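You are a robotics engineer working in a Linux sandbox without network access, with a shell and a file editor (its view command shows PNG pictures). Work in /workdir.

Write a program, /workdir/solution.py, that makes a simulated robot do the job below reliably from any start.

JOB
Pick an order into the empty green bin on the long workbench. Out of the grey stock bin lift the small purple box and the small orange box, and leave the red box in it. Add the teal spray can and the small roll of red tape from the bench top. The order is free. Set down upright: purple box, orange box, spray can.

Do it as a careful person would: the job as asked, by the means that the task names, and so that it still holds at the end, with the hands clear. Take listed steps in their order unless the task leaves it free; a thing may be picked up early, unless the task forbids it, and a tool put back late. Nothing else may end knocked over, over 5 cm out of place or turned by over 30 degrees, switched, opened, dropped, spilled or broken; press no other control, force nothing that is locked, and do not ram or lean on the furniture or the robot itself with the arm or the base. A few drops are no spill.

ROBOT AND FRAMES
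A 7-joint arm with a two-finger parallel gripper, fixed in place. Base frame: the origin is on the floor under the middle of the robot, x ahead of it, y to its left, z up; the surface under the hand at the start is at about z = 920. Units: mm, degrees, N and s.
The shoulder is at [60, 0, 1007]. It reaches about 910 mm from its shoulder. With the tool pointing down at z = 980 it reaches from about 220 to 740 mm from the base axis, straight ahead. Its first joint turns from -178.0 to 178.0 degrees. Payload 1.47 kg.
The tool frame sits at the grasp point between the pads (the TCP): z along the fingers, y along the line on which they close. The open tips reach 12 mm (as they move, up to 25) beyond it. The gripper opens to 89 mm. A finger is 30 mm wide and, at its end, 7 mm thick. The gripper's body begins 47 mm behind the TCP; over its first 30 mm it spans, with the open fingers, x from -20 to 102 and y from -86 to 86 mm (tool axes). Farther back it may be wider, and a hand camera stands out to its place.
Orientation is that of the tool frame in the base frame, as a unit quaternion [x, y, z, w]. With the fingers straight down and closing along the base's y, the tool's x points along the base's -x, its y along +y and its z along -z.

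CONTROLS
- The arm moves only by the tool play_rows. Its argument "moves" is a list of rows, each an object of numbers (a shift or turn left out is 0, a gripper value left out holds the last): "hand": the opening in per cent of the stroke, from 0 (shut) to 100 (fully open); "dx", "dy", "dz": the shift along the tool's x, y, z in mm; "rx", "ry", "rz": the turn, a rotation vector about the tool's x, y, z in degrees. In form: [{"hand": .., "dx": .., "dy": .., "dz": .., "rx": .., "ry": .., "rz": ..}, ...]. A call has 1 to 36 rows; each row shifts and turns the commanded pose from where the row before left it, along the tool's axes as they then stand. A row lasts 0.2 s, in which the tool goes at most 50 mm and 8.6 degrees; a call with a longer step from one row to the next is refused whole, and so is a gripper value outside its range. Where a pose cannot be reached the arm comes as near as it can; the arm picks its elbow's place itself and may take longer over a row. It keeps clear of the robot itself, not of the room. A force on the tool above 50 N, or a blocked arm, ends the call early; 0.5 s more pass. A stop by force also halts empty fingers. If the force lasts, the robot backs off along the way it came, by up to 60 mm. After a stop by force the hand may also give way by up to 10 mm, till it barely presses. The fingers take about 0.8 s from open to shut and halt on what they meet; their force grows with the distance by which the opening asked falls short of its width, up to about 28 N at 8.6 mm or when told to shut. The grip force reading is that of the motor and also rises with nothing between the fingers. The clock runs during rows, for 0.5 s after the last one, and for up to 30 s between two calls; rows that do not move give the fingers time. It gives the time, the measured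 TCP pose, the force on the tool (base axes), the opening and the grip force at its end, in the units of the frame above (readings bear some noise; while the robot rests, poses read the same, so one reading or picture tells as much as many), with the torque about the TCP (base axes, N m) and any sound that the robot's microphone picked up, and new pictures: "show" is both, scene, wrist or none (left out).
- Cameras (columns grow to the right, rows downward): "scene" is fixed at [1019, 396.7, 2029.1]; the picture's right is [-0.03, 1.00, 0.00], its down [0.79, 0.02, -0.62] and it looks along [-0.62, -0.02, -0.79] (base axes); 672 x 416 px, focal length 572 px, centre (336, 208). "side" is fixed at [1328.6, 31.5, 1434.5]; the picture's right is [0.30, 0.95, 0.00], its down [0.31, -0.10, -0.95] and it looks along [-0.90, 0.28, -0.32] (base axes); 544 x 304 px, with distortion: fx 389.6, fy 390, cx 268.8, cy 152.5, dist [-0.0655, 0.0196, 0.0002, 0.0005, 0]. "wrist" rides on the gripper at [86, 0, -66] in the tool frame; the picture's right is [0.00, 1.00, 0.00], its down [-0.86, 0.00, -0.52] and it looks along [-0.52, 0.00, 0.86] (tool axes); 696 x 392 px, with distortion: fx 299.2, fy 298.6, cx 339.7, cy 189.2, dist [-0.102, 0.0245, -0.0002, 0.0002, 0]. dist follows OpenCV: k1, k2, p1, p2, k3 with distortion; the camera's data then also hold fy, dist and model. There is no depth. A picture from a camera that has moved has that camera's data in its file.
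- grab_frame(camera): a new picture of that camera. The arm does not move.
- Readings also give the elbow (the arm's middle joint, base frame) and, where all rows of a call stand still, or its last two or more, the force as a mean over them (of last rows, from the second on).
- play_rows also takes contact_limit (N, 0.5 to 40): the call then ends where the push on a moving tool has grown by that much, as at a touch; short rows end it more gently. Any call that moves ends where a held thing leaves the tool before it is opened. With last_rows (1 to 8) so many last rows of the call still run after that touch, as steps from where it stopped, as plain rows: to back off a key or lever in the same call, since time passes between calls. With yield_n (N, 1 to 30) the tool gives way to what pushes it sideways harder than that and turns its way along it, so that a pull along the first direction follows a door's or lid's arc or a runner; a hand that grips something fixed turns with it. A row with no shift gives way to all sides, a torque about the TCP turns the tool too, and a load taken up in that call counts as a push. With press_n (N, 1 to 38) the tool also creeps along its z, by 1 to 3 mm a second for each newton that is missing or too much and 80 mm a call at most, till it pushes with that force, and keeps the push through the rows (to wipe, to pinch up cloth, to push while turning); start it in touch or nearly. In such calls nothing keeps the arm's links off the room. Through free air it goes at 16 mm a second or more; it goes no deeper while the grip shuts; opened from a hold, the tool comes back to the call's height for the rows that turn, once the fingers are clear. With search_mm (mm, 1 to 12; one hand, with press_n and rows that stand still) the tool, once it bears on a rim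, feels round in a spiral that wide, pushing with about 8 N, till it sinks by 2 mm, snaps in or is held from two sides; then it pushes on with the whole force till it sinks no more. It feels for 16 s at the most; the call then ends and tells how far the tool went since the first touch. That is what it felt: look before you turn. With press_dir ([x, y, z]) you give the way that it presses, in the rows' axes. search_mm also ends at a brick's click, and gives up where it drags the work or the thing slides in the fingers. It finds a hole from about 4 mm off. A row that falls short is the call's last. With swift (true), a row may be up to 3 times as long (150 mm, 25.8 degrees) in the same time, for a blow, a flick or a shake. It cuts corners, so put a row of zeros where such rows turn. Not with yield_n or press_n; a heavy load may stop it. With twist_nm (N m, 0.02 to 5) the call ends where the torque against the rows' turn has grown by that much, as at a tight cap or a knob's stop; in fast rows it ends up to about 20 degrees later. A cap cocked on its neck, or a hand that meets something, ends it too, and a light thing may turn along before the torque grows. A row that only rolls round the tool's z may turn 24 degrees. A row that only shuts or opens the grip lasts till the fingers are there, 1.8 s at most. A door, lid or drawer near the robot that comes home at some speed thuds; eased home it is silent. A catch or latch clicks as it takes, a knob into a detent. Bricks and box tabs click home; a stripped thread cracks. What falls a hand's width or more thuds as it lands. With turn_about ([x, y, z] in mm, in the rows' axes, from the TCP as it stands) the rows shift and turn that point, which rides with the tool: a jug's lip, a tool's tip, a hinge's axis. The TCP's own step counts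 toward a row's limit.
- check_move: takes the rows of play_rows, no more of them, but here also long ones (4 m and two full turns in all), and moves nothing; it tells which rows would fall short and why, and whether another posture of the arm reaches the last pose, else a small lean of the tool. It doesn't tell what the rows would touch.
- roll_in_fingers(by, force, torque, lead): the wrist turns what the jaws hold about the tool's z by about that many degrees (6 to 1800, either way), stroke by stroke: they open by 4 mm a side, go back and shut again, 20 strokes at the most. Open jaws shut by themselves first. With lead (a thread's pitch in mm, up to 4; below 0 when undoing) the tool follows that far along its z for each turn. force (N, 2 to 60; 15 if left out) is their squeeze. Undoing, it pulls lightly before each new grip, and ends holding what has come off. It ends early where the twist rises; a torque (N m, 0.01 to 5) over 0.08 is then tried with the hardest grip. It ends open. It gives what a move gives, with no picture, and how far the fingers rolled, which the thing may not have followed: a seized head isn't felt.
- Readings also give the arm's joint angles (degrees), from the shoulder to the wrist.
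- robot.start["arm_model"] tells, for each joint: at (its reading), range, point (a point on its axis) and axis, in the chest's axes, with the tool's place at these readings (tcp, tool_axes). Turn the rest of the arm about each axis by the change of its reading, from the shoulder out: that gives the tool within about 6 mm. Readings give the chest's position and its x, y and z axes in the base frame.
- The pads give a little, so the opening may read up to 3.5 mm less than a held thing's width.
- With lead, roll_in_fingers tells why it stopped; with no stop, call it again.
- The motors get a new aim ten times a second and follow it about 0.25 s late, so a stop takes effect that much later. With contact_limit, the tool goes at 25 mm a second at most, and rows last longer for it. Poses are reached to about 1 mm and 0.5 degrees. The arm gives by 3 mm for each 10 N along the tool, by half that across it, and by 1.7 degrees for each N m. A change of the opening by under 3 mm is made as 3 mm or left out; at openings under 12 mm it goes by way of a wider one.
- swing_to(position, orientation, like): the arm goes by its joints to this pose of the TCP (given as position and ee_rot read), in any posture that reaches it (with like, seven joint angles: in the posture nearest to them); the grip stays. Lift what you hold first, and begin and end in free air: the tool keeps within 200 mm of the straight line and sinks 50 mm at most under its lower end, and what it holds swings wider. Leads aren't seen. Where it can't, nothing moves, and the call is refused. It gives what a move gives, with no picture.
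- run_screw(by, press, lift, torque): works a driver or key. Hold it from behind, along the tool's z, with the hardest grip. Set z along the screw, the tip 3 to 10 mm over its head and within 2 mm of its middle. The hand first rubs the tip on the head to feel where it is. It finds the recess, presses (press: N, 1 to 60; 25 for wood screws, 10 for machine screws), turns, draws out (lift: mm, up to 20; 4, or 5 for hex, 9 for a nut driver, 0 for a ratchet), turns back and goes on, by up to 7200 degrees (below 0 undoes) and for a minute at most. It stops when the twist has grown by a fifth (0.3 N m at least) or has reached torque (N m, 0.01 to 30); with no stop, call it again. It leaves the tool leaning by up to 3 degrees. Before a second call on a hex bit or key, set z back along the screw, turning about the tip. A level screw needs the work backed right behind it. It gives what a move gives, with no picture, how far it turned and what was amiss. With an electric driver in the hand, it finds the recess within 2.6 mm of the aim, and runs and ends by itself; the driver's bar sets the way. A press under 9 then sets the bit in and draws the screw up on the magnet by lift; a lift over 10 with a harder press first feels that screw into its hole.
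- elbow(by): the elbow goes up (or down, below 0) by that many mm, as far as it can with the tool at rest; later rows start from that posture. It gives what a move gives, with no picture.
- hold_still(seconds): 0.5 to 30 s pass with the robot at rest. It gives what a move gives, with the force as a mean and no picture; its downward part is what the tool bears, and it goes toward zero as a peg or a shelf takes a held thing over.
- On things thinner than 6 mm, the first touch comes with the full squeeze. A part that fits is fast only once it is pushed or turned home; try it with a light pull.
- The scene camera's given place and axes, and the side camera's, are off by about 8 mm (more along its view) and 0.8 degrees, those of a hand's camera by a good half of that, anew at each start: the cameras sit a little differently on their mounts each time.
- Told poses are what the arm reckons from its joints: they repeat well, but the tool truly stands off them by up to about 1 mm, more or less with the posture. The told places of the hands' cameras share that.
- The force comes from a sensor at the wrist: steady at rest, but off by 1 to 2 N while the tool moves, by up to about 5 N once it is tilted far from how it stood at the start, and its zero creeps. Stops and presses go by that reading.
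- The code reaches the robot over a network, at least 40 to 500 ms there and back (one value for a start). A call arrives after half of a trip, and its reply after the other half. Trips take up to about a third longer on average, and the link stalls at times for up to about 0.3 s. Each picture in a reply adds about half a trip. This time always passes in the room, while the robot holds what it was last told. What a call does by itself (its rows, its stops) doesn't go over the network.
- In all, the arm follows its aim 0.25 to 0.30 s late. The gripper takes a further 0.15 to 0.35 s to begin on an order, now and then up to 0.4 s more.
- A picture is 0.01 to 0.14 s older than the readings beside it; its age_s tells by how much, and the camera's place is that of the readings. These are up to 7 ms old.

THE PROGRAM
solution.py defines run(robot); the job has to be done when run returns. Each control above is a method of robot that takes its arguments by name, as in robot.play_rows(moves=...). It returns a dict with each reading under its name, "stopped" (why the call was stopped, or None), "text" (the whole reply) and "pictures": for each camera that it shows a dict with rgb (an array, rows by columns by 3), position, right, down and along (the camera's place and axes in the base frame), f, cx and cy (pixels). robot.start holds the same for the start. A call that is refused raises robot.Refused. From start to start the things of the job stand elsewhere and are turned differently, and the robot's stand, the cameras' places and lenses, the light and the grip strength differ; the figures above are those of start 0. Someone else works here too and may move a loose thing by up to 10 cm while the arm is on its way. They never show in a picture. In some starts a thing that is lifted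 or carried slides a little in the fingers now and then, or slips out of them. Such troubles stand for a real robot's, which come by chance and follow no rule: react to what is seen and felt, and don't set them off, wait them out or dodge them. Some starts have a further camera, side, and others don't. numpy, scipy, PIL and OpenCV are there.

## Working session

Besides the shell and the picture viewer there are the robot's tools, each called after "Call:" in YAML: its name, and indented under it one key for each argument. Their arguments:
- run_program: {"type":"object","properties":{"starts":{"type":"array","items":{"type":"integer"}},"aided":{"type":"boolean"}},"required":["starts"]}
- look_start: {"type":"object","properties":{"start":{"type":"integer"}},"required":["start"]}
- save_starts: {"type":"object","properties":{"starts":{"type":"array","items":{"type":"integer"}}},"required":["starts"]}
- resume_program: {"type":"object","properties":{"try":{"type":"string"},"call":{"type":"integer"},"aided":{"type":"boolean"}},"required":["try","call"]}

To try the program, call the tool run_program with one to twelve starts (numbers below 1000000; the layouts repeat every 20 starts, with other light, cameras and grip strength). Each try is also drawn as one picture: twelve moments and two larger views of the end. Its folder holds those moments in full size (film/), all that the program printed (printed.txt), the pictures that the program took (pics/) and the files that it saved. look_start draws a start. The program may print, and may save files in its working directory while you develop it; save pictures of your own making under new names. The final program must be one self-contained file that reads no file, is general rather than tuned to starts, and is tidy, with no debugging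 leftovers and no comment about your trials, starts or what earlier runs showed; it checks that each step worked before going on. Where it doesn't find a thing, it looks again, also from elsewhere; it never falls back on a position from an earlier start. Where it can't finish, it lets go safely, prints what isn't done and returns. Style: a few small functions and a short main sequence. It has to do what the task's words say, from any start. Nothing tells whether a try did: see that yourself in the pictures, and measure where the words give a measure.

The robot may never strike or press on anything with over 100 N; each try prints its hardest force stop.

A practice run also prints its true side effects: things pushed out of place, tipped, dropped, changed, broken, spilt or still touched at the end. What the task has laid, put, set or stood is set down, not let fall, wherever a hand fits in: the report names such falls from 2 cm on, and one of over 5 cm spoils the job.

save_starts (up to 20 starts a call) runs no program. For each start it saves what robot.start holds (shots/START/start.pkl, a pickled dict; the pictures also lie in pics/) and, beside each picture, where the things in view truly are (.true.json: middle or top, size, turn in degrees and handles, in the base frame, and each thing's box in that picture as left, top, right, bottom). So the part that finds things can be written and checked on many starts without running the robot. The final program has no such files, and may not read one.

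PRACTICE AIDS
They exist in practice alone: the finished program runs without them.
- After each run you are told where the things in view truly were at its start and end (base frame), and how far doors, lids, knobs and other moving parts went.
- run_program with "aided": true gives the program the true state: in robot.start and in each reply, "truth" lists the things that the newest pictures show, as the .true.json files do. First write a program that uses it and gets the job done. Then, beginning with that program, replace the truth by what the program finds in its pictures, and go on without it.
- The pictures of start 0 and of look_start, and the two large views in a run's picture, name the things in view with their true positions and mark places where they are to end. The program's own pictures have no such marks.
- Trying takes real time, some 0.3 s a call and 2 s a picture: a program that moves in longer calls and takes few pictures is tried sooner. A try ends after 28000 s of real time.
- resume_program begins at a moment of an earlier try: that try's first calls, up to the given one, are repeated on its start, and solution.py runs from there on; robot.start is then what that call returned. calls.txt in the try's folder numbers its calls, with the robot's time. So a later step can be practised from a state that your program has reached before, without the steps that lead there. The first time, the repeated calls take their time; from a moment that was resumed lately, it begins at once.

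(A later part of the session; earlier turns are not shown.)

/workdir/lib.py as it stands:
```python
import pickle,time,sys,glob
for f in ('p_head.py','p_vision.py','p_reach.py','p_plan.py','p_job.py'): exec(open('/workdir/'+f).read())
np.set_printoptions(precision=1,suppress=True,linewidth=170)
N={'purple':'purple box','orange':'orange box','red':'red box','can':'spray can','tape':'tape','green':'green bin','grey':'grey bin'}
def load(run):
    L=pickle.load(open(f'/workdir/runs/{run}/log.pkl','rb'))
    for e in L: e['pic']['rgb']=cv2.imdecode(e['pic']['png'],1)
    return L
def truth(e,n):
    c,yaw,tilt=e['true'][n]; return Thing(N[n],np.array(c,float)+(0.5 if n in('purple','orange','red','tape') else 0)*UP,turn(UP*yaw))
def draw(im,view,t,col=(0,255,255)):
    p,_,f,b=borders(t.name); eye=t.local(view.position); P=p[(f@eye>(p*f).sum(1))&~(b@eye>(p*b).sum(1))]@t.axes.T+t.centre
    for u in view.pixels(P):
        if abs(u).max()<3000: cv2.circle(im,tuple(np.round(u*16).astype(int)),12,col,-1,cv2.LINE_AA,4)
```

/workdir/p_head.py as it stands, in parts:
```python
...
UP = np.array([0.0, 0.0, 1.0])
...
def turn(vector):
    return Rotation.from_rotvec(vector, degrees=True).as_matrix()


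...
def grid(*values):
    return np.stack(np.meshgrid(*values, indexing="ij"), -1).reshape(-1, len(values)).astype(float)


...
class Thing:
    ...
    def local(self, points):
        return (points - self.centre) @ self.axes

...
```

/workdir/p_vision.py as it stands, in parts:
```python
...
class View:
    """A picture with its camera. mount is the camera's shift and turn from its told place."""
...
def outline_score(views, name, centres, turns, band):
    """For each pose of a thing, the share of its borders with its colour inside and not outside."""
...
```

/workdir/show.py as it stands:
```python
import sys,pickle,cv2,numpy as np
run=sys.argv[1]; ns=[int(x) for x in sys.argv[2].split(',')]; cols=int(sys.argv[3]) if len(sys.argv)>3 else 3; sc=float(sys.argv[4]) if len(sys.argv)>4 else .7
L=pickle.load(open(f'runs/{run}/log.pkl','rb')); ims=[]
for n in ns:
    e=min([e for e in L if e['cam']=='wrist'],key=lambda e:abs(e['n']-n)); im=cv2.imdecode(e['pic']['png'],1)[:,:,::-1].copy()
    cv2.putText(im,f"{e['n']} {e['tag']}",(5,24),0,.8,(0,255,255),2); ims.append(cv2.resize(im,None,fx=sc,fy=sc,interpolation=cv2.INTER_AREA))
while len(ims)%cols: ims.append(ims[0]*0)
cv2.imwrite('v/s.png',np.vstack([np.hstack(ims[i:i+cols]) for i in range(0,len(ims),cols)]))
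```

```bash
cd /workdir && export OMP_NUM_THREADS=1 && cat > t34.py <<'E'
from lib import *
import os
# in-hand: score against height offset from truth (nuisance maximised)
nuis=grid([-2,0,2],[-1,1],[-2,0,2])
for run in sorted(os.listdir('runs')):
    if run[:3] not in ('019','018','017'): continue
    L=load(run)
    for e in L:
        n=e['tag'].split('_')[-1]
        if e['cam']=='wrist' and n in('can','tape','purple','orange') and 50<e['w']<68:
            v=View(e['pic'],e['mount']); c,yaw,tilt=e['true'][n]; R=e['R']
            if np.linalg.norm(c-e['p'])>110: continue
            if n=='can':
                ts=[Thing('spray can',np.array(c,float),turn(R[:,1]*s*tilt)) for s in (1,-1)]
                t=max(ts,key=lambda t:-np.linalg.norm(t.local(e['p'])[:2])+t.local(e['p'])[2]*.1)
            else:
                if tilt>4: continue
                t=truth(e,n)
            ds=np.arange(-20,21,4); out=[]
            side=np.cross(R[:,1],UP)
            for d in ds:
                C=t.centre+nuis[:,:1]*side+nuis[:,1:2]*R[:,1]+d*UP; T=turn(nuis[:,2:]*R[:,1])@t.axes
                out.append(outline_score([v],t.name,C,T,2).max())
            print(run[4:],e['n'],n,'tl %.0f'%np.degrees(np.arccos(-R[2,2])),'ct',tilt,' '.join('%2.0f'%(100*o) for o in out),'best',ds[np.argmax(out)])
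E
python t34.py
```

```text
start22 85 purple tl 0 ct 1  1 -3 25 45 77 69 43  4  2  1 -1 best -4
start22 117 purple tl 0 ct 0  8  6 33 51 75 70 44  7  2  1  7 best -4
start22 84 purple tl 0 ct 0  3 -3 25 53 77 64 36  3  2 -3  0 best -4
start22 109 purple tl 0 ct 0  8  5 33 54 74 68 46  7  4  1  9 best -4
start22 145 orange tl 0 ct 0  3  3 25 48 70 71 45  7  3  0 -2 best 0
start22 171 orange tl 0 ct 0  6  8 33 47 80 77 42 27  9  6  6 best -4
start22 81 tape tl 0 ct 0 10 10  7  6 64 75 57 10 10 10 10 best 0
start22 86 tape tl 1 ct 1 12 12 12 19 66 71 37 14 11 10  9 best 0
start22 114 purple tl 0 ct 0 -5 -1 12 37 74 72 45 30  3  2 -2 best -4
start22 144 purple tl 0 ct 0  1  3  6 43 63 62 42  7  5  0  0 best -4
start22 149 purple tl 0 ct 0  3  2  9 24 67 64 48 22 22 -1  0 best -4
start22 177 orange tl 0 ct 0  3  3 19 45 69 70 47 13  2  2 -2 best 0
start22 206 orange tl 0 ct 0  1  1  7 42 64 64 44  7  3  0  0 best 0
start22 235 orange tl 0 ct 0  1  2  5 44 65 64 47  4  3  0  0 best -4
start22 263 orange tl 0 ct 0  1  3  7 42 63 64 42  1  4  0  0 best 0
start22 268 orange tl 0 ct 0  2  5  9 45 64 64 43  6  1  0  0 best -4
start22 316 can tl 5 ct 90 11 21 25 26 28 38 19  0  0  0  0 best 0
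start22 321 can tl 5 ct 78 15 17 10 14 20 22 21  0  0  0  0 best 0
start22 346 can tl 10 ct 90  7  9 18 36 51 56 53 44 35 24 19 best 0
start22 352 can tl 77 ct 3 26 26 30 31 57 67 30 11 11  0  0 best 0
start22 356 can tl 71 ct 9 25 26 29 32 60 66 38 11  9  0  0 best 0
start22 358 can tl 71 ct 9 26 29 29 31 59 68 43 12 11  0  0 best 0
start22 362 can tl 74 ct 7 26 25 28 30 60 66 13  9  0  0  0 best 0
start22 364 can tl 73 ct 6 23 24 29 33 58 70 51 12 12  8  0 best 0
start22 368 can tl 72 ct 8 25 27 27 32 58 70 47 11  9  8  0 best 0
start22 370 can tl 73 ct 7 21 27 30 34 60 70 47 12 11  8  0 best 0
start22 374 can tl 63 ct 17  5 10 16 25 65 66 49 13 11  8  0 best 0
start22 376 can tl 63 ct 17  7 12 17 29 66 69 46 12 11  8  0 best 0
start22 380 can tl 69 ct 11 15 20 26 32 58 72 49 11 11  8  0 best 0
start22 382 can tl 69 ct 10 27 27 30 33 61 67 44 13 11  8  0 best 0
start22 416 can tl 10 ct 90  6 11 16 38 58 59 57 46 42 31 15 best 0
start22 422 can tl 81 ct 2 18 17 15 21 54 68 12  7  1  1 24 best 0
start22 427 can tl 72 ct 7 23 25 30 31 36 72 51 15 13  0  0 best 0
start22 429 can tl 73 ct 7 23 25 28 31 55 69 41 12 10  0  0 best 0
start22 434 can tl 67 ct 13 23 26 30 32 56 72 44 14  9  0  0 best 0
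start23 117 tape tl 0 ct 0 10 10 10 17 54 62 44  7  8  7  6 best 0
start23 122 tape tl 0 ct 0 12 11 12 31 79 83 45  4  8  7  8 best 0
start23 166 tape tl 0 ct 0  3  5  7 10 64 75 51  5 14 16 15 best 0
start23 171 tape tl 1 ct 2 11 12 12 35 79 85 46  4  8 11  6 best 0
start23 198 purple tl 0 ct 0  7 18 45 46 87 87 51 39  7  3  2 best -4
start23 390 can tl 15 ct 0 26 30 31 34 40 42 33 28 21 17 18 best 0
start23 395 can tl 15 ct 1 25 26 33 40 48 49 40 27 27 19 11 best 0
start23 399 can tl 13 ct 2 32 25 31 29 35 43 42 34 28 21 20 best 0
start23 401 can tl 13 ct 2 29 24 26 33 40 48 48 36 27 21 21 best 0
start26 100 tape tl 0 ct 1 11 10  8 17 62 66 38  6  6  4  4 best 0
start26 105 tape tl 2 ct 2 15 16 14 23 58 61 49 24 14 12 11 best 0
start26 132 purple tl 0 ct 1  6  3 24 46 84 84 48 38  9  2  4 best -4
start26 137 purple tl 1 ct 2  6  6 23 48 86 83 48 10  5  1  2 best -4
start26 164 orange tl 0 ct 0 -5  5 27 40 85 80 47 33  5  4  0 best -4
start26 169 orange tl 3 ct 3 -10 -0  9 16 86 77 52 43 36 23  6 best -4
start35 82 tape tl 0 ct 0 12 12 10 12 56 63 39 13  8  7  2 best 0
start35 87 tape tl 3 ct 2 13 12  9 27 83 87 44 14  8  8  8 best 0
start35 113 purple tl 0 ct 0  5  5 11 50 74 75 49 37  3  4  1 best 0
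start35 118 purple tl 0 ct 0  6  5  6 38 75 75 50 36  6  1  1 best -4
start35 145 orange tl 0 ct 0 -1 -2  7 38 76 73 48 29  4  5  1 best -4
start35 150 orange tl 1 ct 1  5  3 29 39 69 74 46  5  2  2 -2 best 0
start35 178 can tl 45 ct 0 31 33 43 49 63 72 64 48 42 34 31 best 0
start35 183 can tl 45 ct 1 31 36 41 49 70 73 69 50 39 35 30 best 0
start39 203 purple tl 0 ct 0  4  7  4 47 73 69 48 33  8  6  1 best -4
start39 208 purple tl 1 ct 1 10 12 29 53 76 67 48 10  5  2  0 best -4
start39 235 orange tl 15 ct 0 21 23 46 58 73 67 43 42 25 22  2 best -4
start39 240 orange tl 13 ct 0  5 29 51 60 78 70 50 42 26 10  6 best -4
start39 265 can tl 25 ct 1 30 30 29 34 39 47 43 32 21 16 17 best 0
start39 294 can tl 20 ct 0 30 33 33 34 37 33 26 19 14 12 14 best -4
start39 299 can tl 20 ct 0 22 24 23 27 32 28 23 20 23 24 25 best -4
start43 211 purple tl nan ct 0  3  1 15 41 76 71 45  9  2  3 -1 best -4
start43 216 purple tl 1 ct 1  6  2 21 47 85 62 40 11  1  2  1 best -4
start43 243 orange tl 15 ct 0 18 26 35 56 74 66 51 17 11  2  1 best -4
start43 275 can tl 15 ct 0 26 31 35 36 38 40 40 28 25 25 27 best 4
start43 280 can tl 15 ct 1 28 34 42 44 46 47 35 26 21 12 11 best 0/workdir/t34.py:24: RuntimeWarning: invalid value encountered in arccos
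  print(run[4:],e['n'],n,'tl %.0f'%np.degrees(np.arccos(-R[2,2])),'ct',tilt,' '.join('%2.0f'%(100*o) for o in out),'best',ds[np.argmax(out)])
```

```bash
cd /workdir && cut -c1-200 runs/019_start39/out.txt | grep -v "recognise.*None" | awk 'NR<40 || /can/' | head -110
```

```text
   survey #10 t20 cpu1 [-2.2 -2.1  8.6  0.4  0.2 -0. ]
      recognise green s0.81 up[0.0, 0.0, 1.0] err [-1.6 -0.2  0. ] dyaw 0.1
      recognise red s0.82 up[0.0, 0.0, 1.0] err [-1.5 -0.7 -2.5] dyaw 3.4
      recognise purple s0.47 up[0.0, 0.0, 1.0] err [-1.8 -0.  -2.5] dyaw 0.3
      recognise orange s0.72 up[0.0, 0.0, 1.0] err [ 0.6 -2.3 -2.5] dyaw -1.1
      recognise can s0.64 up[0.0, 0.0, 1.0] err [-4.7 -1.4  0. ]
      recognise tape s0.63 up[0.0, 0.0, 1.0] err [-2.1 -0.2  0.5]
   scan #23 t38 cpu8 green bin [378.2 388.3 980. ] True
      recognise grey s0.91 up[0.0, 0.0, 1.0] err [-2.3 -1.   0. ] dyaw 0.1
      recognise red s0.72 up[0.0, 0.0, 1.0] err [-1.9 -0.8 -2.5] dyaw -0.6
      recognise purple s0.78 up[0.0, 0.0, 1.0] err [-1.9  0.6 -2.5] dyaw 0.3
      recognise orange s0.76 up[0.0, 0.0, 1.0] err [-1.3  0.  -2.5] dyaw 0.1
      recognise can s0.60 up[0.0, 0.0, 1.0] err [-5.9  0.7  0. ]
   scan #37 t66 cpu6 red box [169.4 728.9 962.5] True
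      recognise can s0.76 up[0.0, 0.0, 1.0] err [-4.7 -1.5  0. ]
   scan #52 t93 cpu3 spray can [ 635.3  471.3 1020. ] True
      track green s0.55 up[0.0, 0.0, 1.0] err [-4.3  2.   0. ] dyaw 0.4
      track tape s0.88 up[0.0, 0.0, 1.0] err [-2.  -0.2  0.5]
      track purple s0.76 up[0.0, 0.0, 1.0] err [-1.7  0.2 -2.5] dyaw 0.2
   choose_grasp #57 t102 cpu1 tape [242.  493.8 949.  333.8   0. ] r526 roll-96 cost 7.0 depth -10
      track tape None
tape: it is no longer there
      recognise tape s0.88 up[0.0, 0.0, 1.0] err [-2.1 -0.3  0.5]
   scan #76 t138 cpu4 tape [242.  493.8 929.5] True
   choose_grasp #77 t138 cpu1 tape [241.9 493.7 949.  333.8   0. ] r526 roll-96 cost 7.0 depth -10
      track tape None
tape: it is no longer there
      recognise tape s0.87 up[0.0, 0.0, 1.0] err [-2.1 -0.3  0.5]
   scan #96 t177 cpu4 tape [241.9 493.7 929.5] True
   choose_grasp #98 t177 cpu1 tape [241.9 493.7 943.  321.8  -5. ] r526 roll-108 cost 7.0 depth -4
      track tape None
tape: it is no longer there
      recognise tape s0.87 up[0.0, 0.0, 1.0] err [-2.1 -0.3  0.5]
   scan #117 t216 cpu4 tape [241.9 493.7 929.5] True
   choose_grasp #118 t216 cpu1 tape [241.9 493.7 943.  321.8  -5. ] r526 roll-108 cost 6.9 depth -4
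      track tape None
tape: it is no longer there
      recognise tape s0.87 up[0.0, 0.0, 1.0] err [-2.1 -0.3  0.5]
   scan #137 t256 cpu4 tape [241.9 493.7 929.5] True
   scan #158 t296 cpu4 tape [241.9 493.7 929.5] True
   scan #178 t336 cpu4 tape [242.1 493.7 929.5] True
      track can s0.75 up[0.0, 0.0, 1.0] err [-4.7 -1.2  0. ]
   choose_grasp #254 t493 cpu1 spray can [ 628.3  470.8 1091.    39.6   25. ] r738 roll0 cost 9.9 depth 29
      track can s0.81 up[0.0, 0.0, 1.0] err [-3.9 -0.2  0. ]
      track can s0.74 up[0.0, 0.0, 1.0] err [-2.1  1.5  0. ]
   check_load #265 t516 cpu0 [-46.    0.5  81.3] can s0.33 up[0.0, 0.13, 0.99] err [-5.2 -1.5 -7.6] tilt 1
   !! moved can (array([ 632.,  472., 1020.]), 54.0, 1) -> [ 623.  467. 1020.] 54.0 0 t 519.3 tcp [590.6, 440.6, 1201.4]
spray can: it slipped out of the hand
      recognise can s0.78 up[0.0, 0.0, 1.0] err [-4.2 -1.5  0. ]
   scan #281 t538 cpu3 spray can [ 585.1  435.6 1020. ] True
   choose_grasp #282 t538 cpu1 spray can [ 618.8  465.5 1088.    39.8   20. ] r727 roll0 cost 8.8 depth 32
      track can s0.82 up[0.0, 0.0, 1.0] err [-3.5 -0.4  0. ]
      track can s0.75 up[0.0, 0.0, 1.0] err [-2.3  0.9  0. ]
   check_load #294 t566 cpu0 [-23.5  -0.3  63.5] can s0.75 up[-0.0, -0.0, 1.0] err [-1.4 -0.4 -1.7]
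   check_load #299 t574 cpu0 [-23.5  -0.3  63.5] can s0.75 up[-0.0, 0.0, 1.0] err [-0.5 -1.  -1.6]
      track can s0.66 up[-0.0, 0.0, 1.0] err [-3.3  0.3  0. ]
   scan #320 t610 cpu4 tape [241.4 493.1 929.5] True
   scan #340 t656 cpu4 tape [241.8 493.8 929.5] True
   scan #360 t702 cpu4 tape [241.7 493.8 929.5] True
   scan #380 t747 cpu4 tape [241.9 493.7 929.5] True
   scan #400 t792 cpu4 tape [241.7 493.7 929.5] True
   scan #420 t838 cpu4 tape [241.9 493.8 929.5] True
   scan #440 t883 cpu4 tape [241.9 493.7 929.5] True
      track can s0.45 up[-0.0, 0.0, 1.0] err [-4.7  0.8 -0. ]
      track can s0.58 up[-0.0, 0.0, 1.0] err [-4.3 -0.1 -0. ]
      track can s0.64 up[-0.0, 0.0, 1.0] err [-3.6  0.4  0. ]
```

```bash
cd /workdir && cut -c1-200 runs/019_start23/out.txt | grep -v "recognise.*None" | grep -v "track \(green\|grey\|red\)" | head -120
```

```text
   survey #10 t14 cpu1 [ 2.1  0.4 -8.   0.1 -0.2 -0.5]
      recognise green s0.79 up[0.0, 0.0, 1.0] err [1.3 1.1 0. ] dyaw -0.2
      recognise red s0.79 up[0.0, 0.0, 1.0] err [-1.1  3.3 -2.5] dyaw 2.3
      recognise purple s0.47 up[0.0, 0.0, 1.0] err [-0.7  3.2 -2.5] dyaw -0.0
      recognise orange s0.69 up[0.0, 0.0, 1.0] err [ 1.5  0.8 -2.5] dyaw -1.8
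   scan #23 t26 cpu8 green bin [390.3 362.  980. ] True
      recognise grey s0.89 up[0.0, 0.0, 1.0] err [-0.6  0.8  0. ] dyaw 0.1
      recognise red s0.66 up[0.0, 0.0, 1.0] err [ 0.1  1.2 -2.5] dyaw 0.8
      recognise purple s0.77 up[0.0, 0.0, 1.0] err [-0.2  2.1 -2.5] dyaw -0.2
      recognise orange s0.65 up[0.0, 0.0, 1.0] err [ 0.4  2.2 -2.5] dyaw -0.1
      recognise can s0.64 up[0.0, 0.0, 1.0] err [-1.8  1.3  0. ]
      recognise tape s0.81 up[0.0, 0.0, 1.0] err [-1.   1.7  0.5]
   scan #37 t48 cpu6 red box [164.5 704.7 962.5] True
      recognise can s0.46 up[0.0, 0.0, 1.0] err [-1.7  0.3  0. ]
      recognise tape s0.88 up[0.0, 0.0, 1.0] err [-0.7  1.4  0.5]
   scan #51 t66 cpu4 tape [149.4 425.6 929.5] True
   scan #65 t82 cpu3 spray can [ 451.4  522.3 1020. ] False
   scan #77 t98 cpu3 spray can [ 368.5 -367.7  920. ] False
   scan #89 t111 cpu3 spray can [532.7 -83.4 920. ] False
      recognise can s0.48 up[0.0, 0.0, 1.0] err [-0.4 -0.2  0. ]
   scan #101 t124 cpu3 spray can [475.7 240.  920. ] True
      track purple s0.68 up[0.0, 0.0, 1.0] err [ 0.5  2.6 -2.5] dyaw 0.8
      track tape s0.88 up[0.0, 0.0, 1.0] err [-0.6  1.6  0.5]
   choose_grasp #105 t130 cpu0 tape [149.4 425.6 943.  408.1   0. ] r435 roll-30 cost 2.9 depth -4
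      track tape s0.79 up[0.0, 0.0, 1.0] err [-0.3  1.   0.5]
      track tape s0.76 up[0.0, 0.0, 1.0] err [-0.3  1.5  0.5]
   check_load #117 t149 cpu0 [-2.   0.1 16.4] tape s0.36 up[-0.0, 0.0, 1.0] err [-1.5 -0.1  2.1]
   pick #117 t149 cpu0 w 59.3 F [-0.4, 0.1, 0.1] joints [52.0, -7.1, 24.9, 123.7, 3.6, 62.8, 26.9]
   check_load #122 t155 cpu0 [-1.8  0.1 15.7] tape s0.59 up[-0.01, -0.0, 1.0] err [-1.2  0.4  1.9]
   !! moved tape (array([ 372.,  343., 1095.]), 53.0, 1) -> [366. 341. 932.] 60.0 0 t 163.0 tcp [370.2, 342.9, 976.9]
   TEXT call 125 t 163.0 stopped in row 28: the held thing left the tool; the commanded pose is now the measured one [370.2, 342.9, 976.9] F [-0.1, 0.3, 0.2] w 48.0
   let_go #126 t165 cpu0 [370.  342.7 977.   44.8   0.7]
tape: it slipped out of the hand
      recognise tape s0.74 up[0.0, 0.0, 1.0] err [-0.3  0.8 -2.5]
   scan #139 t179 cpu3 tape [369.1 341.7 932.5] True
   choose_grasp #140 t179 cpu0 tape [365.7 341.8 946.   48.2   0. ] r459 roll0 cost 2.5 depth -4
      track tape s0.59 up[0.0, 0.0, 1.0] err [0.  1.2 0.5]
   !! moved tape (array([366., 341., 932.]), 60.0, 0) -> [446. 327. 932.] 60.0 0 t 193.9 tcp [366.5, 342.7, 971.2]
      track tape s0.52 up[0.0, 0.0, 1.0] err [ 0.5 -0.  -2.5]
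tape: it has moved
      track tape s0.84 up[0.0, 0.0, 1.0] err [0.3 0.9 0.5]
   choose_grasp #154 t201 cpu0 tape [446.3 327.9 946.  100.3   0. ] r507 roll60 cost 3.4 depth -4
      track tape s0.69 up[0.0, 0.0, 1.0] err [-0.2  0.4  0.5]
      track tape s0.47 up[0.0, 0.0, 1.0] err [-0.5  2.2  0.5]
   check_load #166 t220 cpu0 [-2.1  0.2 14.8] tape s0.56 up[-0.03, 0.0, 1.0] err [-0.8  0.2  1. ]
   pick #166 t220 cpu0 w 58.9 F [-0.1, -0.3, -0.1] joints [33.9, 6.9, 7.1, 108.1, -1.4, 65.2, -58.5]
   check_load #171 t227 cpu0 [-3.3  0.2 15.6] tape s0.55 up[0.02, 0.0, 1.0] err [-1.1  0.4  1.8] tilt 2
   set_down #176 t241 cpu0 True [372.9 345.  948.1  44.9   0.1] r466 roll-3 dz -1.9 uv [-24.7   0.2]
      track tape s0.75 up[0.0, 0.0, 1.0] err [-0.2  0.8  0.5]
      track can s0.33 up[0.0, 0.0, 1.0] err [-0.3 -0.5  0. ]
      track purple s0.77 up[0.0, 0.0, 1.0] err [-0.1  1.4  0.5] dyaw 0.2
      track orange s0.66 up[0.0, 0.0, 1.0] err [ 0.7  2.1 -2.5] dyaw -1.2
   choose_grasp #186 t253 cpu2 purple box [133.9 602.4 997.   45.2   0. ] r607 roll-38 cost 16.0 depth 11
      track purple s0.71 up[0.0, 0.0, 1.0] err [0.4 1.6 0.5] dyaw -0.3
      track purple s0.71 up[0.0, 0.0, 1.0] err [0.2 1.5 0.5] dyaw -0.2
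   check_load #198 t273 cpu0 [ 1.6  0.2 57.2] purple s0.57 up[0.03, -0.0, 1.0] err [ 3.5  0.3 -2.3] dyaw -0.2
   pick #198 t273 cpu0 w 60.1 F [0.3, -0.6, 3.1] joints [56.2, 32.4, 40.5, 70.3, -20.6, 84.2, 49.3]
   TEXT call 200 t 276.5 stopped in row 10: the held thing left the tool; the commanded pose is now the measured one [128.4, 543.0, 1197.0] F [-0.1, -0.2, 0.6] w 0.0
   let_go #201 t278 cpu0 [ 128.4  543.  1196.8   44.8    0.2]
purple box: it slipped out of the hand
      recognise purple s0.76 up[-1.0, 0.0, 0.0] err [-0.8  2.  -3. ] tilt 90
   scan #214 t291 cpu3 purple box [129.8 544.2 965.5] True
   choose_grasp #216 t291 cpu5 purple box [ 174.2  576.  1002.    45.8  -15. ] r587 roll-33 cost 24.6 depth 11
      track purple s0.63 up[-1.0, 0.0, -0.0] err [-0.8  0.7  0. ] tilt 90
      track purple s0.73 up[-1.0, 0.0, -0.0] err [-1.   0.5  0. ] tilt 90
   check_load #228 t319 cpu0 [10.  -0.1 33. ] purple s0.45 up[-1.0, -0.0, -0.04] err [ 1.1 -0.3 -3.6] tilt 90
   pick #228 t319 cpu0 w 63.2 F [-0.6, 0.2, -9.6] joints [60.7, 42.7, 31.9, 49.5, -12.6, 104.9, 40.5]
   check (row 31: the arm would meet the robot's body; short by 4.0 mm and 4.0 degrees; another posture of the arm reac
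   check (row 31: the arm would meet the robot's body; short by 9.0 mm and 9.0 degrees; another posture of the arm reac
   check (row 31: the arm would meet the robot's body; short by 7.0 mm and 6.0 degrees; another posture of the arm reac
   check (row 29: the arm would meet the robot's body; short by 10.0 mm and 11.0 degrees; another posture of the arm re
   check (row 30: the arm would meet the robot's body; short by 8.0 mm and 6.0 degrees; another posture of the arm reac
   check (row 31: the arm would meet the robot's body; short by 9.0 mm and 7.0 degrees; another posture of the arm reac
   check (row 29: the arm would meet the robot's body; short by 6.0 mm and 5.0 degrees; another posture of the arm reac
   check (row 28: the arm would meet the robot's body; short by 7.0 mm and 6.0 degrees; another posture of the arm reac
   let_go #239 t326 cpu0 [ 160.3  494.6 1176.4   45.7  -14.9]
purple box: it slipped out of the hand
      recognise purple s0.61 up[0.0, 1.0, 0.0] err [-44.  -17.9  -3. ] tilt 90
   scan #252 t338 cpu3 purple box [161.  495.4 965. ] True
   choose_grasp #252 t338 cpu2 purple box None cost inf depth 0
   check (row 20: the arm would meet the robot's body; short by 20.0 mm and 0.0 degrees; no clear posture reaches the l
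   check (row 20: the arm would meet the robot's body; short by 20.0 mm and 0.0 degrees; no clear posture reaches the l
   check (row 20: the arm would meet the robot's body; short by 20.0 mm and 0.0 degrees; no clear posture reaches the l
   check (row 21: the arm would meet the robot's body; short by 20.0 mm and 0.0 degrees; no clear posture reaches the l
   check (row 20: the arm would meet the robot's body; short by 10.0 mm and 0.0 degrees; another posture of the arm rea
   check (row 20: the arm would meet the robot's body; short by 10.0 mm and 0.0 degrees; another posture of the arm rea
   check (row 21: the arm would meet the robot's body; short by 10.0 mm and 0.0 degrees; another posture of the arm rea
   check (row 21: the arm would meet the robot's body; short by 10.0 mm and 0.0 degrees; another posture of the arm rea
   check (row 21: the arm would meet the robot's body; short by 20.0 mm and 0.0 degrees; another posture of the arm rea
   check (row 22: the arm would meet the robot's body; short by 20.0 mm and 0.0 degrees; another posture of the arm rea
   check (row 21: the arm would meet the robot's body; short by 20.0 mm and 0.0 degrees; another posture of the arm rea
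   check (row 21: the arm would meet the robot's body; short by 20.0 mm and 0.0 degrees; another posture of the arm rea
   check (row 20: the arm would meet the robot's body; short by 10.0 mm and 0.0 degrees; another posture of the arm rea
   check (row 20: the arm would meet the robot's body; short by 10.0 mm and 0.0 degrees; another posture of the arm rea
   check (row 20: the arm would meet the robot's body; short by 10.0 mm and 0.0 degrees; another posture of the arm rea
   check (row 21: the arm would meet the robot's body; short by 10.0 mm and 0.0 degrees; another posture of the arm rea
      track purple s0.56 up[0.0, 1.0, 0.0] err [-43.2 -16.1  -3. ] tilt 90
purple box: the hand touched something on its way down
      track purple s0.75 up[0.0, 1.0, 0.0] err [-44.  -17.5  -3. ] tilt 90
      track orange s0.53 up[0.0, 0.0, 1.0] err [ 0.2  1.9 -2.5] dyaw -3.0
   choose_grasp #281 t371 cpu2 purple box None cost inf depth 0
      track purple s0.79 up[0.0, 1.0, 0.0] err [-43.8 -19.4  -3. ] tilt 90
      track purple s0.72 up[0.0, 1.0, 0.0] err [-43.8 -20.2  -3. ] tilt 90
   !! moved purple (array([ 89., 553., 953.]), -65.0, 90) -> [130. 522. 953.] -65.0 90 t 394.9 tcp [84.0, 535.0, 1008.7]
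   drag #293 t395 cpu1 True [  84.   535.  1008.7   49.9   10.8]
      track purple s0.73 up[0.0, 1.0, 0.0] err [-44.9 -17.5   0. ] tilt 90
      track orange s0.63 up[0.0, 0.0, 1.0] err [-1.4 -1.1  0.5] dyaw -1.2
   choose_grasp #298 t402 cpu2 purple box None cost inf depth 0
      track purple s0.70 up[0.0, 1.0, 0.0] err [-43.1 -19.    0. ] tilt 90
      track purple s0.54 up[0.0, 1.0, 0.0] err [-43.5 -18.4   0. ] tilt 90
   !! moved purple (array([130., 522., 953.]), -65.0, 90) -> [158. 501. 953.] -64.0 90 t 425.8 tcp [121.6, 493.3, 1008.7]
   drag #310 t426 cpu1 True [ 121.6  493.3 1008.7   50.3   10.5]
      track purple s0.76 up[0.0, 1.0, 0.0] err [-42.8 -19.8   0. ] tilt 90
   choose_grasp #315 t433 cpu2 purple box None cost inf depth 0
      track purple s0.71 up[0.0, 1.0, 0.0] err [-42.5 -19.2   0. ] tilt 90
      track purple s0.58 up[0.0, 1.0, 0.0] err [-42.6 -19.1   0. ] tilt 90
   !! moved purple (array([158., 501., 953.]), -64.0, 90) -> [161. 503. 953.] -64.0 90 t 456.2 tcp [125.0, 497.0, 1008.7]
   drag #327 t456 cpu0 True [ 125.   497.  1008.7   60.5   10.4]
      track purple s0.76 up[0.0, 1.0, 0.0] err [-42.9 -19.9   0. ] tilt 90
   choose_grasp #332 t463 cpu2 purple box None cost inf depth 0
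```

```bash
cd /workdir && python show.py 019_start23 214,250,281,290 2 1.0
```

```text
(no output)
```

View /workdir/v/s.png

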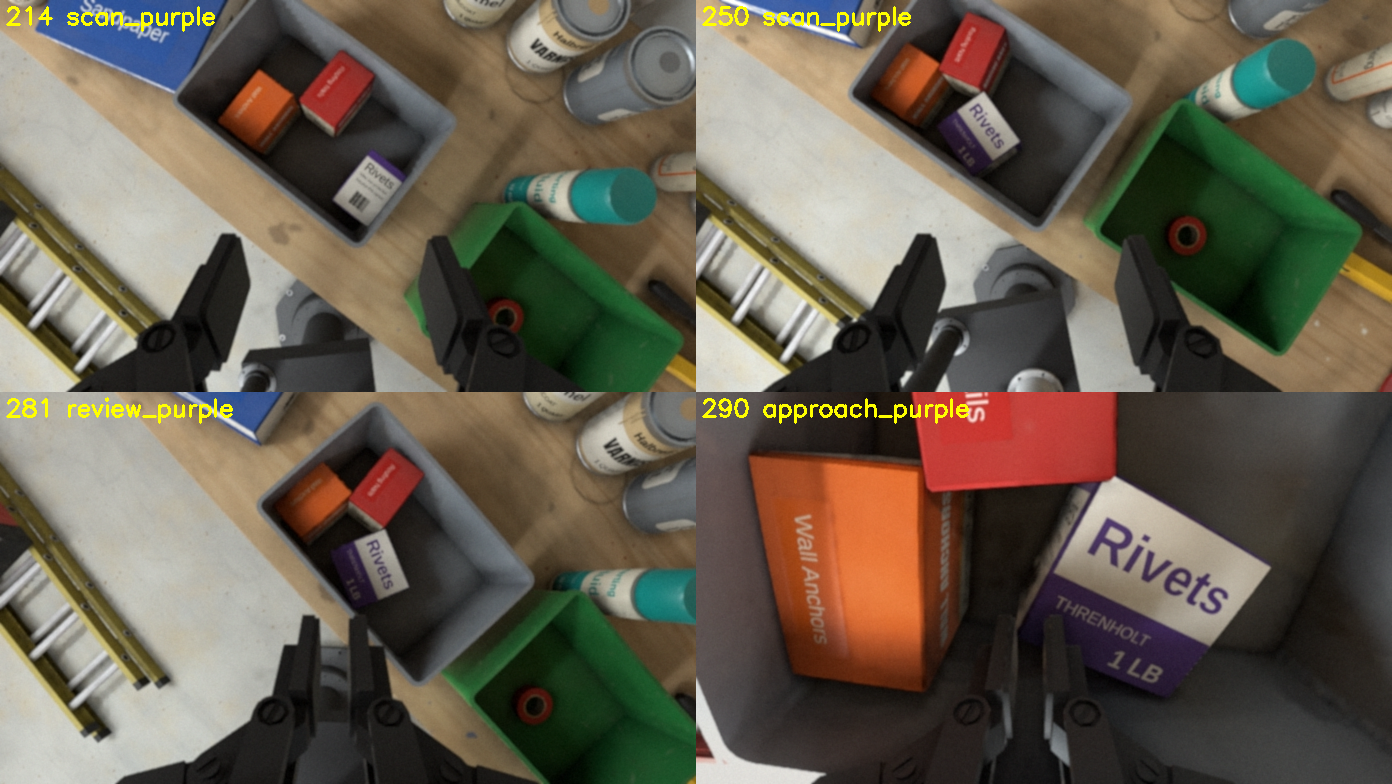

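```bash
cd /workdir && export OMP_NUM_THREADS=1 && python - <<'E'
from lib import *
L=load('019_start23'); last=None
for e in L:
    s=' '.join(f"{n} {e['true'][n][0].round()} {e['true'][n][1]:.0f}/{e['true'][n][2]:.0f}" for n in ('red','purple','orange','grey') if n in e['true'])
    if s!=last: print(e['n'],e['tag'],e['p'].round(),e['w'],s)
    last=s
E
python show.py 019_start23 194,198,222,224,226,228 3 .66
```

```text
0 start [  46.  416. 1189.] 88.9 red [148. 714. 965.] -135/0 purple [134. 601. 965.] -135/0 orange [ 35. 700. 965.] -135/0 grey [113. 679. 980.] -135/0
198 approach_purple [ 134.  603. 1024.] 60.1 red [148. 714. 965.] -135/0 purple [133. 602. 965.] -135/0 orange [ 35. 700. 965.] -135/0 grey [113. 679. 980.] -135/0
206 scan_purple [ 124.  498. 1289.] 74.1 red [149. 714. 965.] -135/0 purple [175. 574. 968.] 123/90 orange [ 36. 700. 965.] -135/0 grey [114. 679. 980.] -135/0
228 approach_purple [ 173.  575. 1024.] 63.2 red [146. 713. 975.] -134/4 purple [173. 574. 986.] 133/90 orange [ 33. 697. 971.] -134/4 grey [110. 678. 990.] -134/4
244 scan_purple [ 153.  457. 1289.] 74.5 red [107. 664. 965.] -126/0 purple [ 89. 553. 953.] -65/90 orange [  8. 642. 965.] -136/0 grey [117. 585. 980.] -136/0
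298 review_purple [  88.  455. 1289.] 11.7 red [107. 664. 965.] -126/0 purple [130. 522. 953.] -65/90 orange [  8. 642. 965.] -136/0 grey [117. 585. 980.] -136/0
315 review_purple [ 116.  435. 1289.] 11.7 red [107. 664. 965.] -126/0 purple [158. 501. 953.] -64/90 orange [  8. 642. 965.] -136/0 grey [117. 585. 980.] -136/0
332 review_purple [ 124.  438. 1289.] 11.7 red [107. 664. 965.] -126/0 purple [161. 502. 953.] -64/90 orange [  8. 642. 965.] -136/0 grey [118. 585. 980.] -136/0
349 review_orange [  17.  521. 1282.] 11.7 red [108. 664. 965.] -126/0 purple [165. 504. 953.] -64/90 orange [  8. 642. 965.] -136/0 grey [118. 585. 980.] -136/0
434 review_purple [ 112.  459. 1289.] 12.1 red [108. 665. 965.] -126/0 purple [163. 515. 953.] -65/90 orange [  8. 642. 965.] -136/0 grey [118. 585. 980.] -136/0
451 review_purple [ 128.  452. 1288.] 12.1 red [108. 665. 965.] -126/0 purple [169. 514. 953.] -66/90 orange [  8. 642. 965.] -136/0 grey [118. 585. 980.] -136/0
470 review_purple [ 133.  451. 1288.] 12.1 red [108. 665. 965.] -126/0 purple [173. 513. 953.] -66/90 orange [  8. 642. 965.] -136/0 grey [118. 585. 980.] -136/0
487 review_purple [ 145.  493. 1290.] 12.1 red [108. 665. 965.] -126/0 purple [188. 548. 953.] -72/90 orange [  8. 642. 965.] -136/0 grey [118. 586. 980.] -136/0
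506 review_purple [ 148.  494. 1288.] 12.1 red [108. 665. 965.] -126/0 purple [190. 553. 953.] -72/90 orange [  8. 643. 965.] -136/0 grey [118. 586. 980.] -136/0
525 review_orange [  19.  522. 1283.] 12.1 red [108. 665. 965.] -126/0 purple [195. 558. 953.] -73/90 orange [  8. 643. 965.] -136/0 grey [118. 586. 980.] -136/0
```

View /workdir/v/s.png

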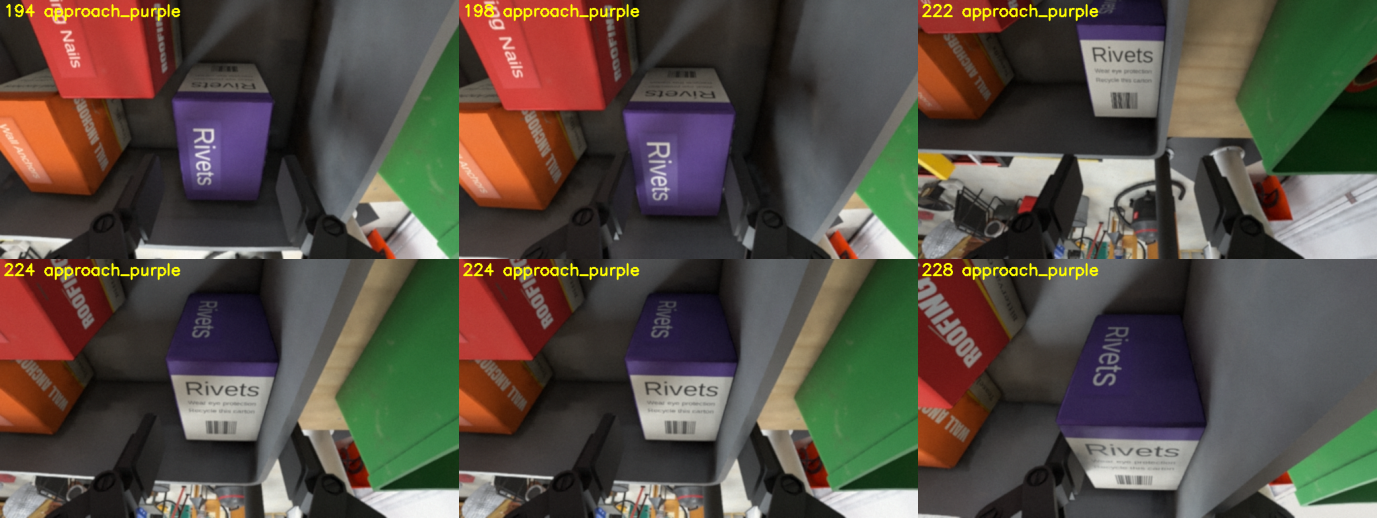

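```bash
cd /workdir && cut -c1-220 runs/019_start26/out.txt | grep -v "recognise.*None" | grep -v "track \(green\|grey\|red\)" | tail -60 | head -50; cat d_exp.py; cat runs/020_start26/printed.txt | cut -c1-200 | head -40
```

```text
      track can s0.61 up[0.0, 0.0, 1.0] err [-1.8 -0.1 -0. ]
spray can: the hand touched something on its way down
      track can s0.81 up[0.0, 0.0, 1.0] err [-1.8  0.5 -0. ]
   choose_grasp #259 t394 cpu0 spray can [ 766.   543.2 1085.   391.5   70. ] r891 roll-6 cost 28.4 depth 35
      track can s0.59 up[0.0, 0.0, 1.0] err [-1.9 -0.4 -0. ]
      track can s0.61 up[0.0, 0.0, 1.0] err [-1.6  0.1 -0. ]
spray can: the hand touched something on its way down
      track can s0.79 up[0.0, 0.0, 1.0] err [-0.8 -0.2 -0. ]
   choose_grasp #274 t415 cpu0 spray can [ 767.   542.5 1085.   391.4   70. ] r891 roll-6 cost 29.4 depth 35
      track can s0.59 up[0.0, 0.0, 1.0] err [-2.1  0.2 -0. ]
      track can s0.61 up[0.0, 0.0, 1.0] err [-1.7 -0.  -0. ]
spray can: the hand touched something on its way down
      track purple s0.78 up[-0.0, 0.0, 1.0] err [-1.1  1.1  0.5] dyaw 0.4
      track orange s0.71 up[-0.0, 0.0, 1.0] err [-1.9  0.9 -2.5] dyaw 0.7
      track tape s0.81 up[-0.0, -0.0, 1.0] err [-0.9  0.2 -2.5]
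      track purple s0.78 up[-0.0, 0.0, 1.0] err [-1.6  0.8  0.5] dyaw -0.2
      track orange s0.82 up[-0.0, 0.0, 1.0] err [-2.1  0.2  0.5] dyaw -0.2
      track tape s0.82 up[-0.0, -0.0, 1.0] err [-0.8  0.2  0.5]
      track purple s0.41 up[-0.0, 0.0, 1.0] err [-1.5  0.8  0.5] dyaw 1.0
      track orange s0.81 up[-0.0, 0.0, 1.0] err [-1.4  0.6  0.5] dyaw -0.8
      track tape s0.77 up[-0.0, -0.0, 1.0] err [-0.5  0.1  0.5]
      track can s0.80 up[0.0, 0.0, 1.0] err [-1.2  0.3 -0. ]
   choose_grasp #300 t448 cpu0 spray can [ 766.6  543.1 1085.   391.5   70. ] r891 roll-6 cost 28.5 depth 35
      track can s0.59 up[0.0, 0.0, 1.0] err [-2.1 -0.8 -0. ]
      track can s0.63 up[0.0, 0.0, 1.0] err [-2.1 -0.1 -0. ]
spray can: the hand touched something on its way down
      track can s0.80 up[0.0, 0.0, 1.0] err [-1.5 -0.2 -0. ]
   choose_grasp #315 t471 cpu0 spray can [ 766.3  542.5 1085.   391.4   70. ] r891 roll-6 cost 28.7 depth 35
      track can s0.58 up[0.0, 0.0, 1.0] err [-1.7 -0.1 -0. ]
      track can s0.60 up[0.0, 0.0, 1.0] err [-1.7  0.3 -0. ]
spray can: the hand touched something on its way down
   TEXT call 326 t 487.9 the forearm leant on something, up to 20 N [728.3, 513.1, 1264.5] F [0.2, -0.2, 1.1] w 79.5
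      track can s0.80 up[0.0, 0.0, 1.0] err [-1.6  0.6 -0. ]
   choose_grasp #330 t492 cpu0 spray can [ 766.1  543.3 1085.   391.5   70. ] r891 roll-6 cost 28.4 depth 35
      track can s0.58 up[0.0, 0.0, 1.0] err [-1.8  0.2 -0. ]
      track can s0.61 up[0.0, 0.0, 1.0] err [-1.7  0.1 -0. ]
spray can: the hand touched something on its way down
      track can s0.80 up[0.0, 0.0, 1.0] err [-1.4  0.3 -0. ]
   choose_grasp #345 t513 cpu0 spray can [ 766.4  543.  1085.   391.5   70. ] r891 roll-6 cost 28.4 depth 35
      track can s0.60 up[0.0, 0.0, 1.0] err [-2.1 -0.1 -0. ]
      track can s0.61 up[0.0, 0.0, 1.0] err [-1.7  0.4 -0. ]
spray can: the hand touched something on its way down
      track can s0.80 up[0.0, 0.0, 1.0] err [-1.4 -0.2 -0. ]
   choose_grasp #360 t535 cpu0 spray can [ 766.4  542.5 1085.   391.4   70. ] r891 roll-6 cost 28.7 depth 35
      track can s0.58 up[0.0, 0.0, 1.0] err [-1.7  0.1 -0. ]
      track can s0.61 up[0.0, 0.0, 1.0] err [-1.7  0.1 -0. ]
spray can: the hand touched something on its way down
      track can s0.79 up[0.0, 0.0, 1.0] err [-1.4  0.2 -0. ]
   choose_grasp #375 t556 cpu0 spray can [ 766.4  542.9 1085.   391.5   70. ] r891 roll-6 cost 28.4 depth 35
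      track can s0.59 up[0.0, 0.0, 1.0] err [-2.1 -0.  -0. ]

np.set_printoptions(precision=1, suppress=True, linewidth=170)
def run(robot):
    a=Arm(robot)
    def say(t): print(t,a.pose,'st %.0f'%stretch(a.pose),'elbow',a.reply['elbow'],'model',forearm(a.pose)[-1],a.reply['joint angles'],a.reply['stopped'] and a.reply['stopped'][:60])
    say('at'); a.reply=robot.elbow(by=100); say('up')
    p=a.pose
    for z in (1135,1125,1115,1105,1095):
        q=np.r_[765.1,543.2,z,391.5,70]; hit=a.follow(np.linspace(a.pose*[1,1,1,0,1]+[0,0,0,391.5,0],q,4)[1:],contact_limit=4); say(z)
        a.reply=robot.elbow(by=100); say('  up')
        if hit: break
at [ 759.2  537.3 1149.7   31.7   70. ] st 644 elbow [288.8, 158.9, 1110.0] model [ 274.9  173.5 1118.9] [31.4, 60.1, 18.5, 33.4, -43.6, 20.2, 29.5] None
up [ 759.2  537.7 1149.6   31.6   70. ] st 644 elbow [285.9, 163.0, 1111.9] model [ 275.   174.  1117.9] [33.7, 59.3, 11.0, 34.3, -34.3, 18.7, 26.5] None
1135 [ 765.2  543.1 1133.9   31.8   69.9] st 648 elbow [289.9, 177.0, 1072.8] model [ 283.1  180.4 1087.4] [35.4, 67.2, 11.3, 22.6, -30.9, 22.1, 21.9] None
  up [ 764.9  542.4 1136.    31.2   70.1] st 648 elbow [288.9, 175.2, 1081.0] model [ 282.1  180.2 1090.6] [36.6, 65.5, 5.0, 25.3, -24.8, 20.4, 21.7] None
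1125 [ 765.6  544.  1124.6   31.8   70.1] st 647 elbow [286.9, 174.0, 1091.2] model [ 281.9  179.6 1092.5] [37.2, 63.5, 1.1, 30.8, -21.1, 16.7, 21.4] None
  up [ 765.6  544.  1124.4   31.8   70.1] st 647 elbow [286.9, 174.0, 1091.2] model [ 281.8  179.6 1092.7] [37.2, 63.5, 1.1, 30.8, -21.1, 16.7, 21.4] None
1115 [ 764.1  542.5 1114.9   31.3   69.9] st 643 elbow [283.9, 170.9, 1102.8] model [ 278.4  177.5 1105.1] [37.6, 61.1, -1.1, 36.5, -22.5, 13.6, 24.8] None
  up [ 764.2  542.5 1115.    31.3   70.1] st 643 elbow [283.9, 170.9, 1102.8] model [ 278.4  177.3 1105.3] [37.6, 61.1, -1.1, 36.5, -22.5, 13.6, 24.9] None
1105 [ 764.8  543.1 1114.7   31.2   70. ] st 644 elbow [284.9, 172.0, 1100.0] model [ 279.2  178.2 1102. ] [37.6, 61.7, -1.0, 35.4, -22.3, 14.1, 24.5] stopped in row 3: the force on the tool changed b
  up [ 764.8  543.1 1114.8   31.1   70. ] st 644 elbow [284.9, 172.0, 1100.0] model [ 279.1  178.3 1101.9] [37.6, 61.7, -1.0, 35.5, -22.3, 14.0, 24.5] None
```

```bash
cd /workdir && ls runs/020_start26 runs/020_start26/film runs/019_start26 | head -60; cat t23.py; cat t30.py; grep -n "can" runs/019_start26/out.txt | head -8 | cut -c1-200
```

```text
runs/019_start26:
calls.txt
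film
film.png
log.pkl
out.txt
pics
printed.txt
solution.py

runs/020_start26:
calls.txt
film
film.png
printed.txt
solution.py

runs/020_start26/film:
00_0s.png
01_19s.png
02_40s.png
03_67s.png
04_83s.png
05_98s.png
06_121s.png
07_144s.png
08_176s.png
09_224s.png
10_270s.png
11_310s.png
from t22 import *
def top(b,c,sc=1.4,R=300,pose=None,w=82):
    im=np.full((int(2*R*sc),int(2*R*sc),3),255,np.uint8)
    px=lambda p:tuple(np.round([(R-(p[1]-c[1]))*sc,(R-(p[0]-c[0]))*sc]).astype(int))
    P=np.r_[b.clutter,np.c_[b.top,np.full(len(b.top),BENCH)]]; P=P[np.argsort(P[:,2])]
    for p in P:
        col=cv2.applyColorMap(np.uint8([[np.clip((p[2]-900)/300*255,0,255)]]),cv2.COLORMAP_JET)[0,0]
        if p[2]>BENCH+35: cv2.circle(im,px(p),3,col.tolist(),-1)
        elif abs(p[2]-BENCH)<12: cv2.circle(im,px(p),1,(190,190,190),-1)
    for t in b.things.values():
        for p in rings(t.name).reshape(-1,3)@t.axes.T+t.centre: cv2.circle(im,px(p),2,(0,0,0),-1)
    cv2.line(im,px(c),px(SHOULDER),(0,0,0),1)
    if pose is not None:
        for q in hand_balls(w): cv2.circle(im,px(pose[:3]+axes(pose)@q[:3]),int(q[3]*sc),(255,0,255),1)
    return im
if __name__=='__main__':
  ims=[]
  for run in ('008_start2','008_start6','010_start55'):
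    b=bench(run); t=b.things['spray can']; print(run,t.centre,radius(t.centre),bearing(t.centre),t.axes[:,2],direction(t.axes[:,2]))
    g=list(itertools.islice(b.grasps(t),5)); print(g)
    ims.append(top(b,t.centre,sc=1.,R=260,pose=g[0][1] if g else None))
  cv2.imwrite('v/s.png',np.hstack(ims))
from t23 import *
ims=[]
for run in ('008_start2','008_start6','011_start59','011_start40','010_start55','009_start45'):
    t0=time.time(); b=bench(run); print(time.time()-t0)
    h=(b.field==0).sum(2); im=cv2.applyColorMap(np.uint8(np.clip(h*6,0,255)),cv2.COLORMAP_JET); im[h==0]=255
    im=cv2.resize(im,None,fx=4,fy=4,interpolation=cv2.INTER_NEAREST)
    for t in b.things.values():
        for p in t.balls()[:,:3]: cv2.circle(im,tuple(int(x) for x in ((p-CORNER)[1::-1]/2+2)),1,(0,0,0),-1)
    ims.append(im[210:800,400:980][::-1,::-1])
cv2.imwrite('v/s.png',np.vstack([np.hstack(ims[:3]),np.hstack(ims[3:])]))
7:      recognise spray can None
9:   scan #27 t33 cpu7 green bin [382.4 181.6 980. ] True
14:      recognise spray can None
16:   scan #41 t56 cpu6 red box [183.1 607.9 962.5] True
17:      recognise spray can None
19:   scan #54 t74 cpu3 tape [296.5 419.3 929.5] True
20:      recognise can s0.79 up[0.0, 0.0, 1.0] err [-1.   0.2  0. ]
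21:   scan #68 t90 cpu3 spray can [ 759.6  564.1 1020. ] True
```

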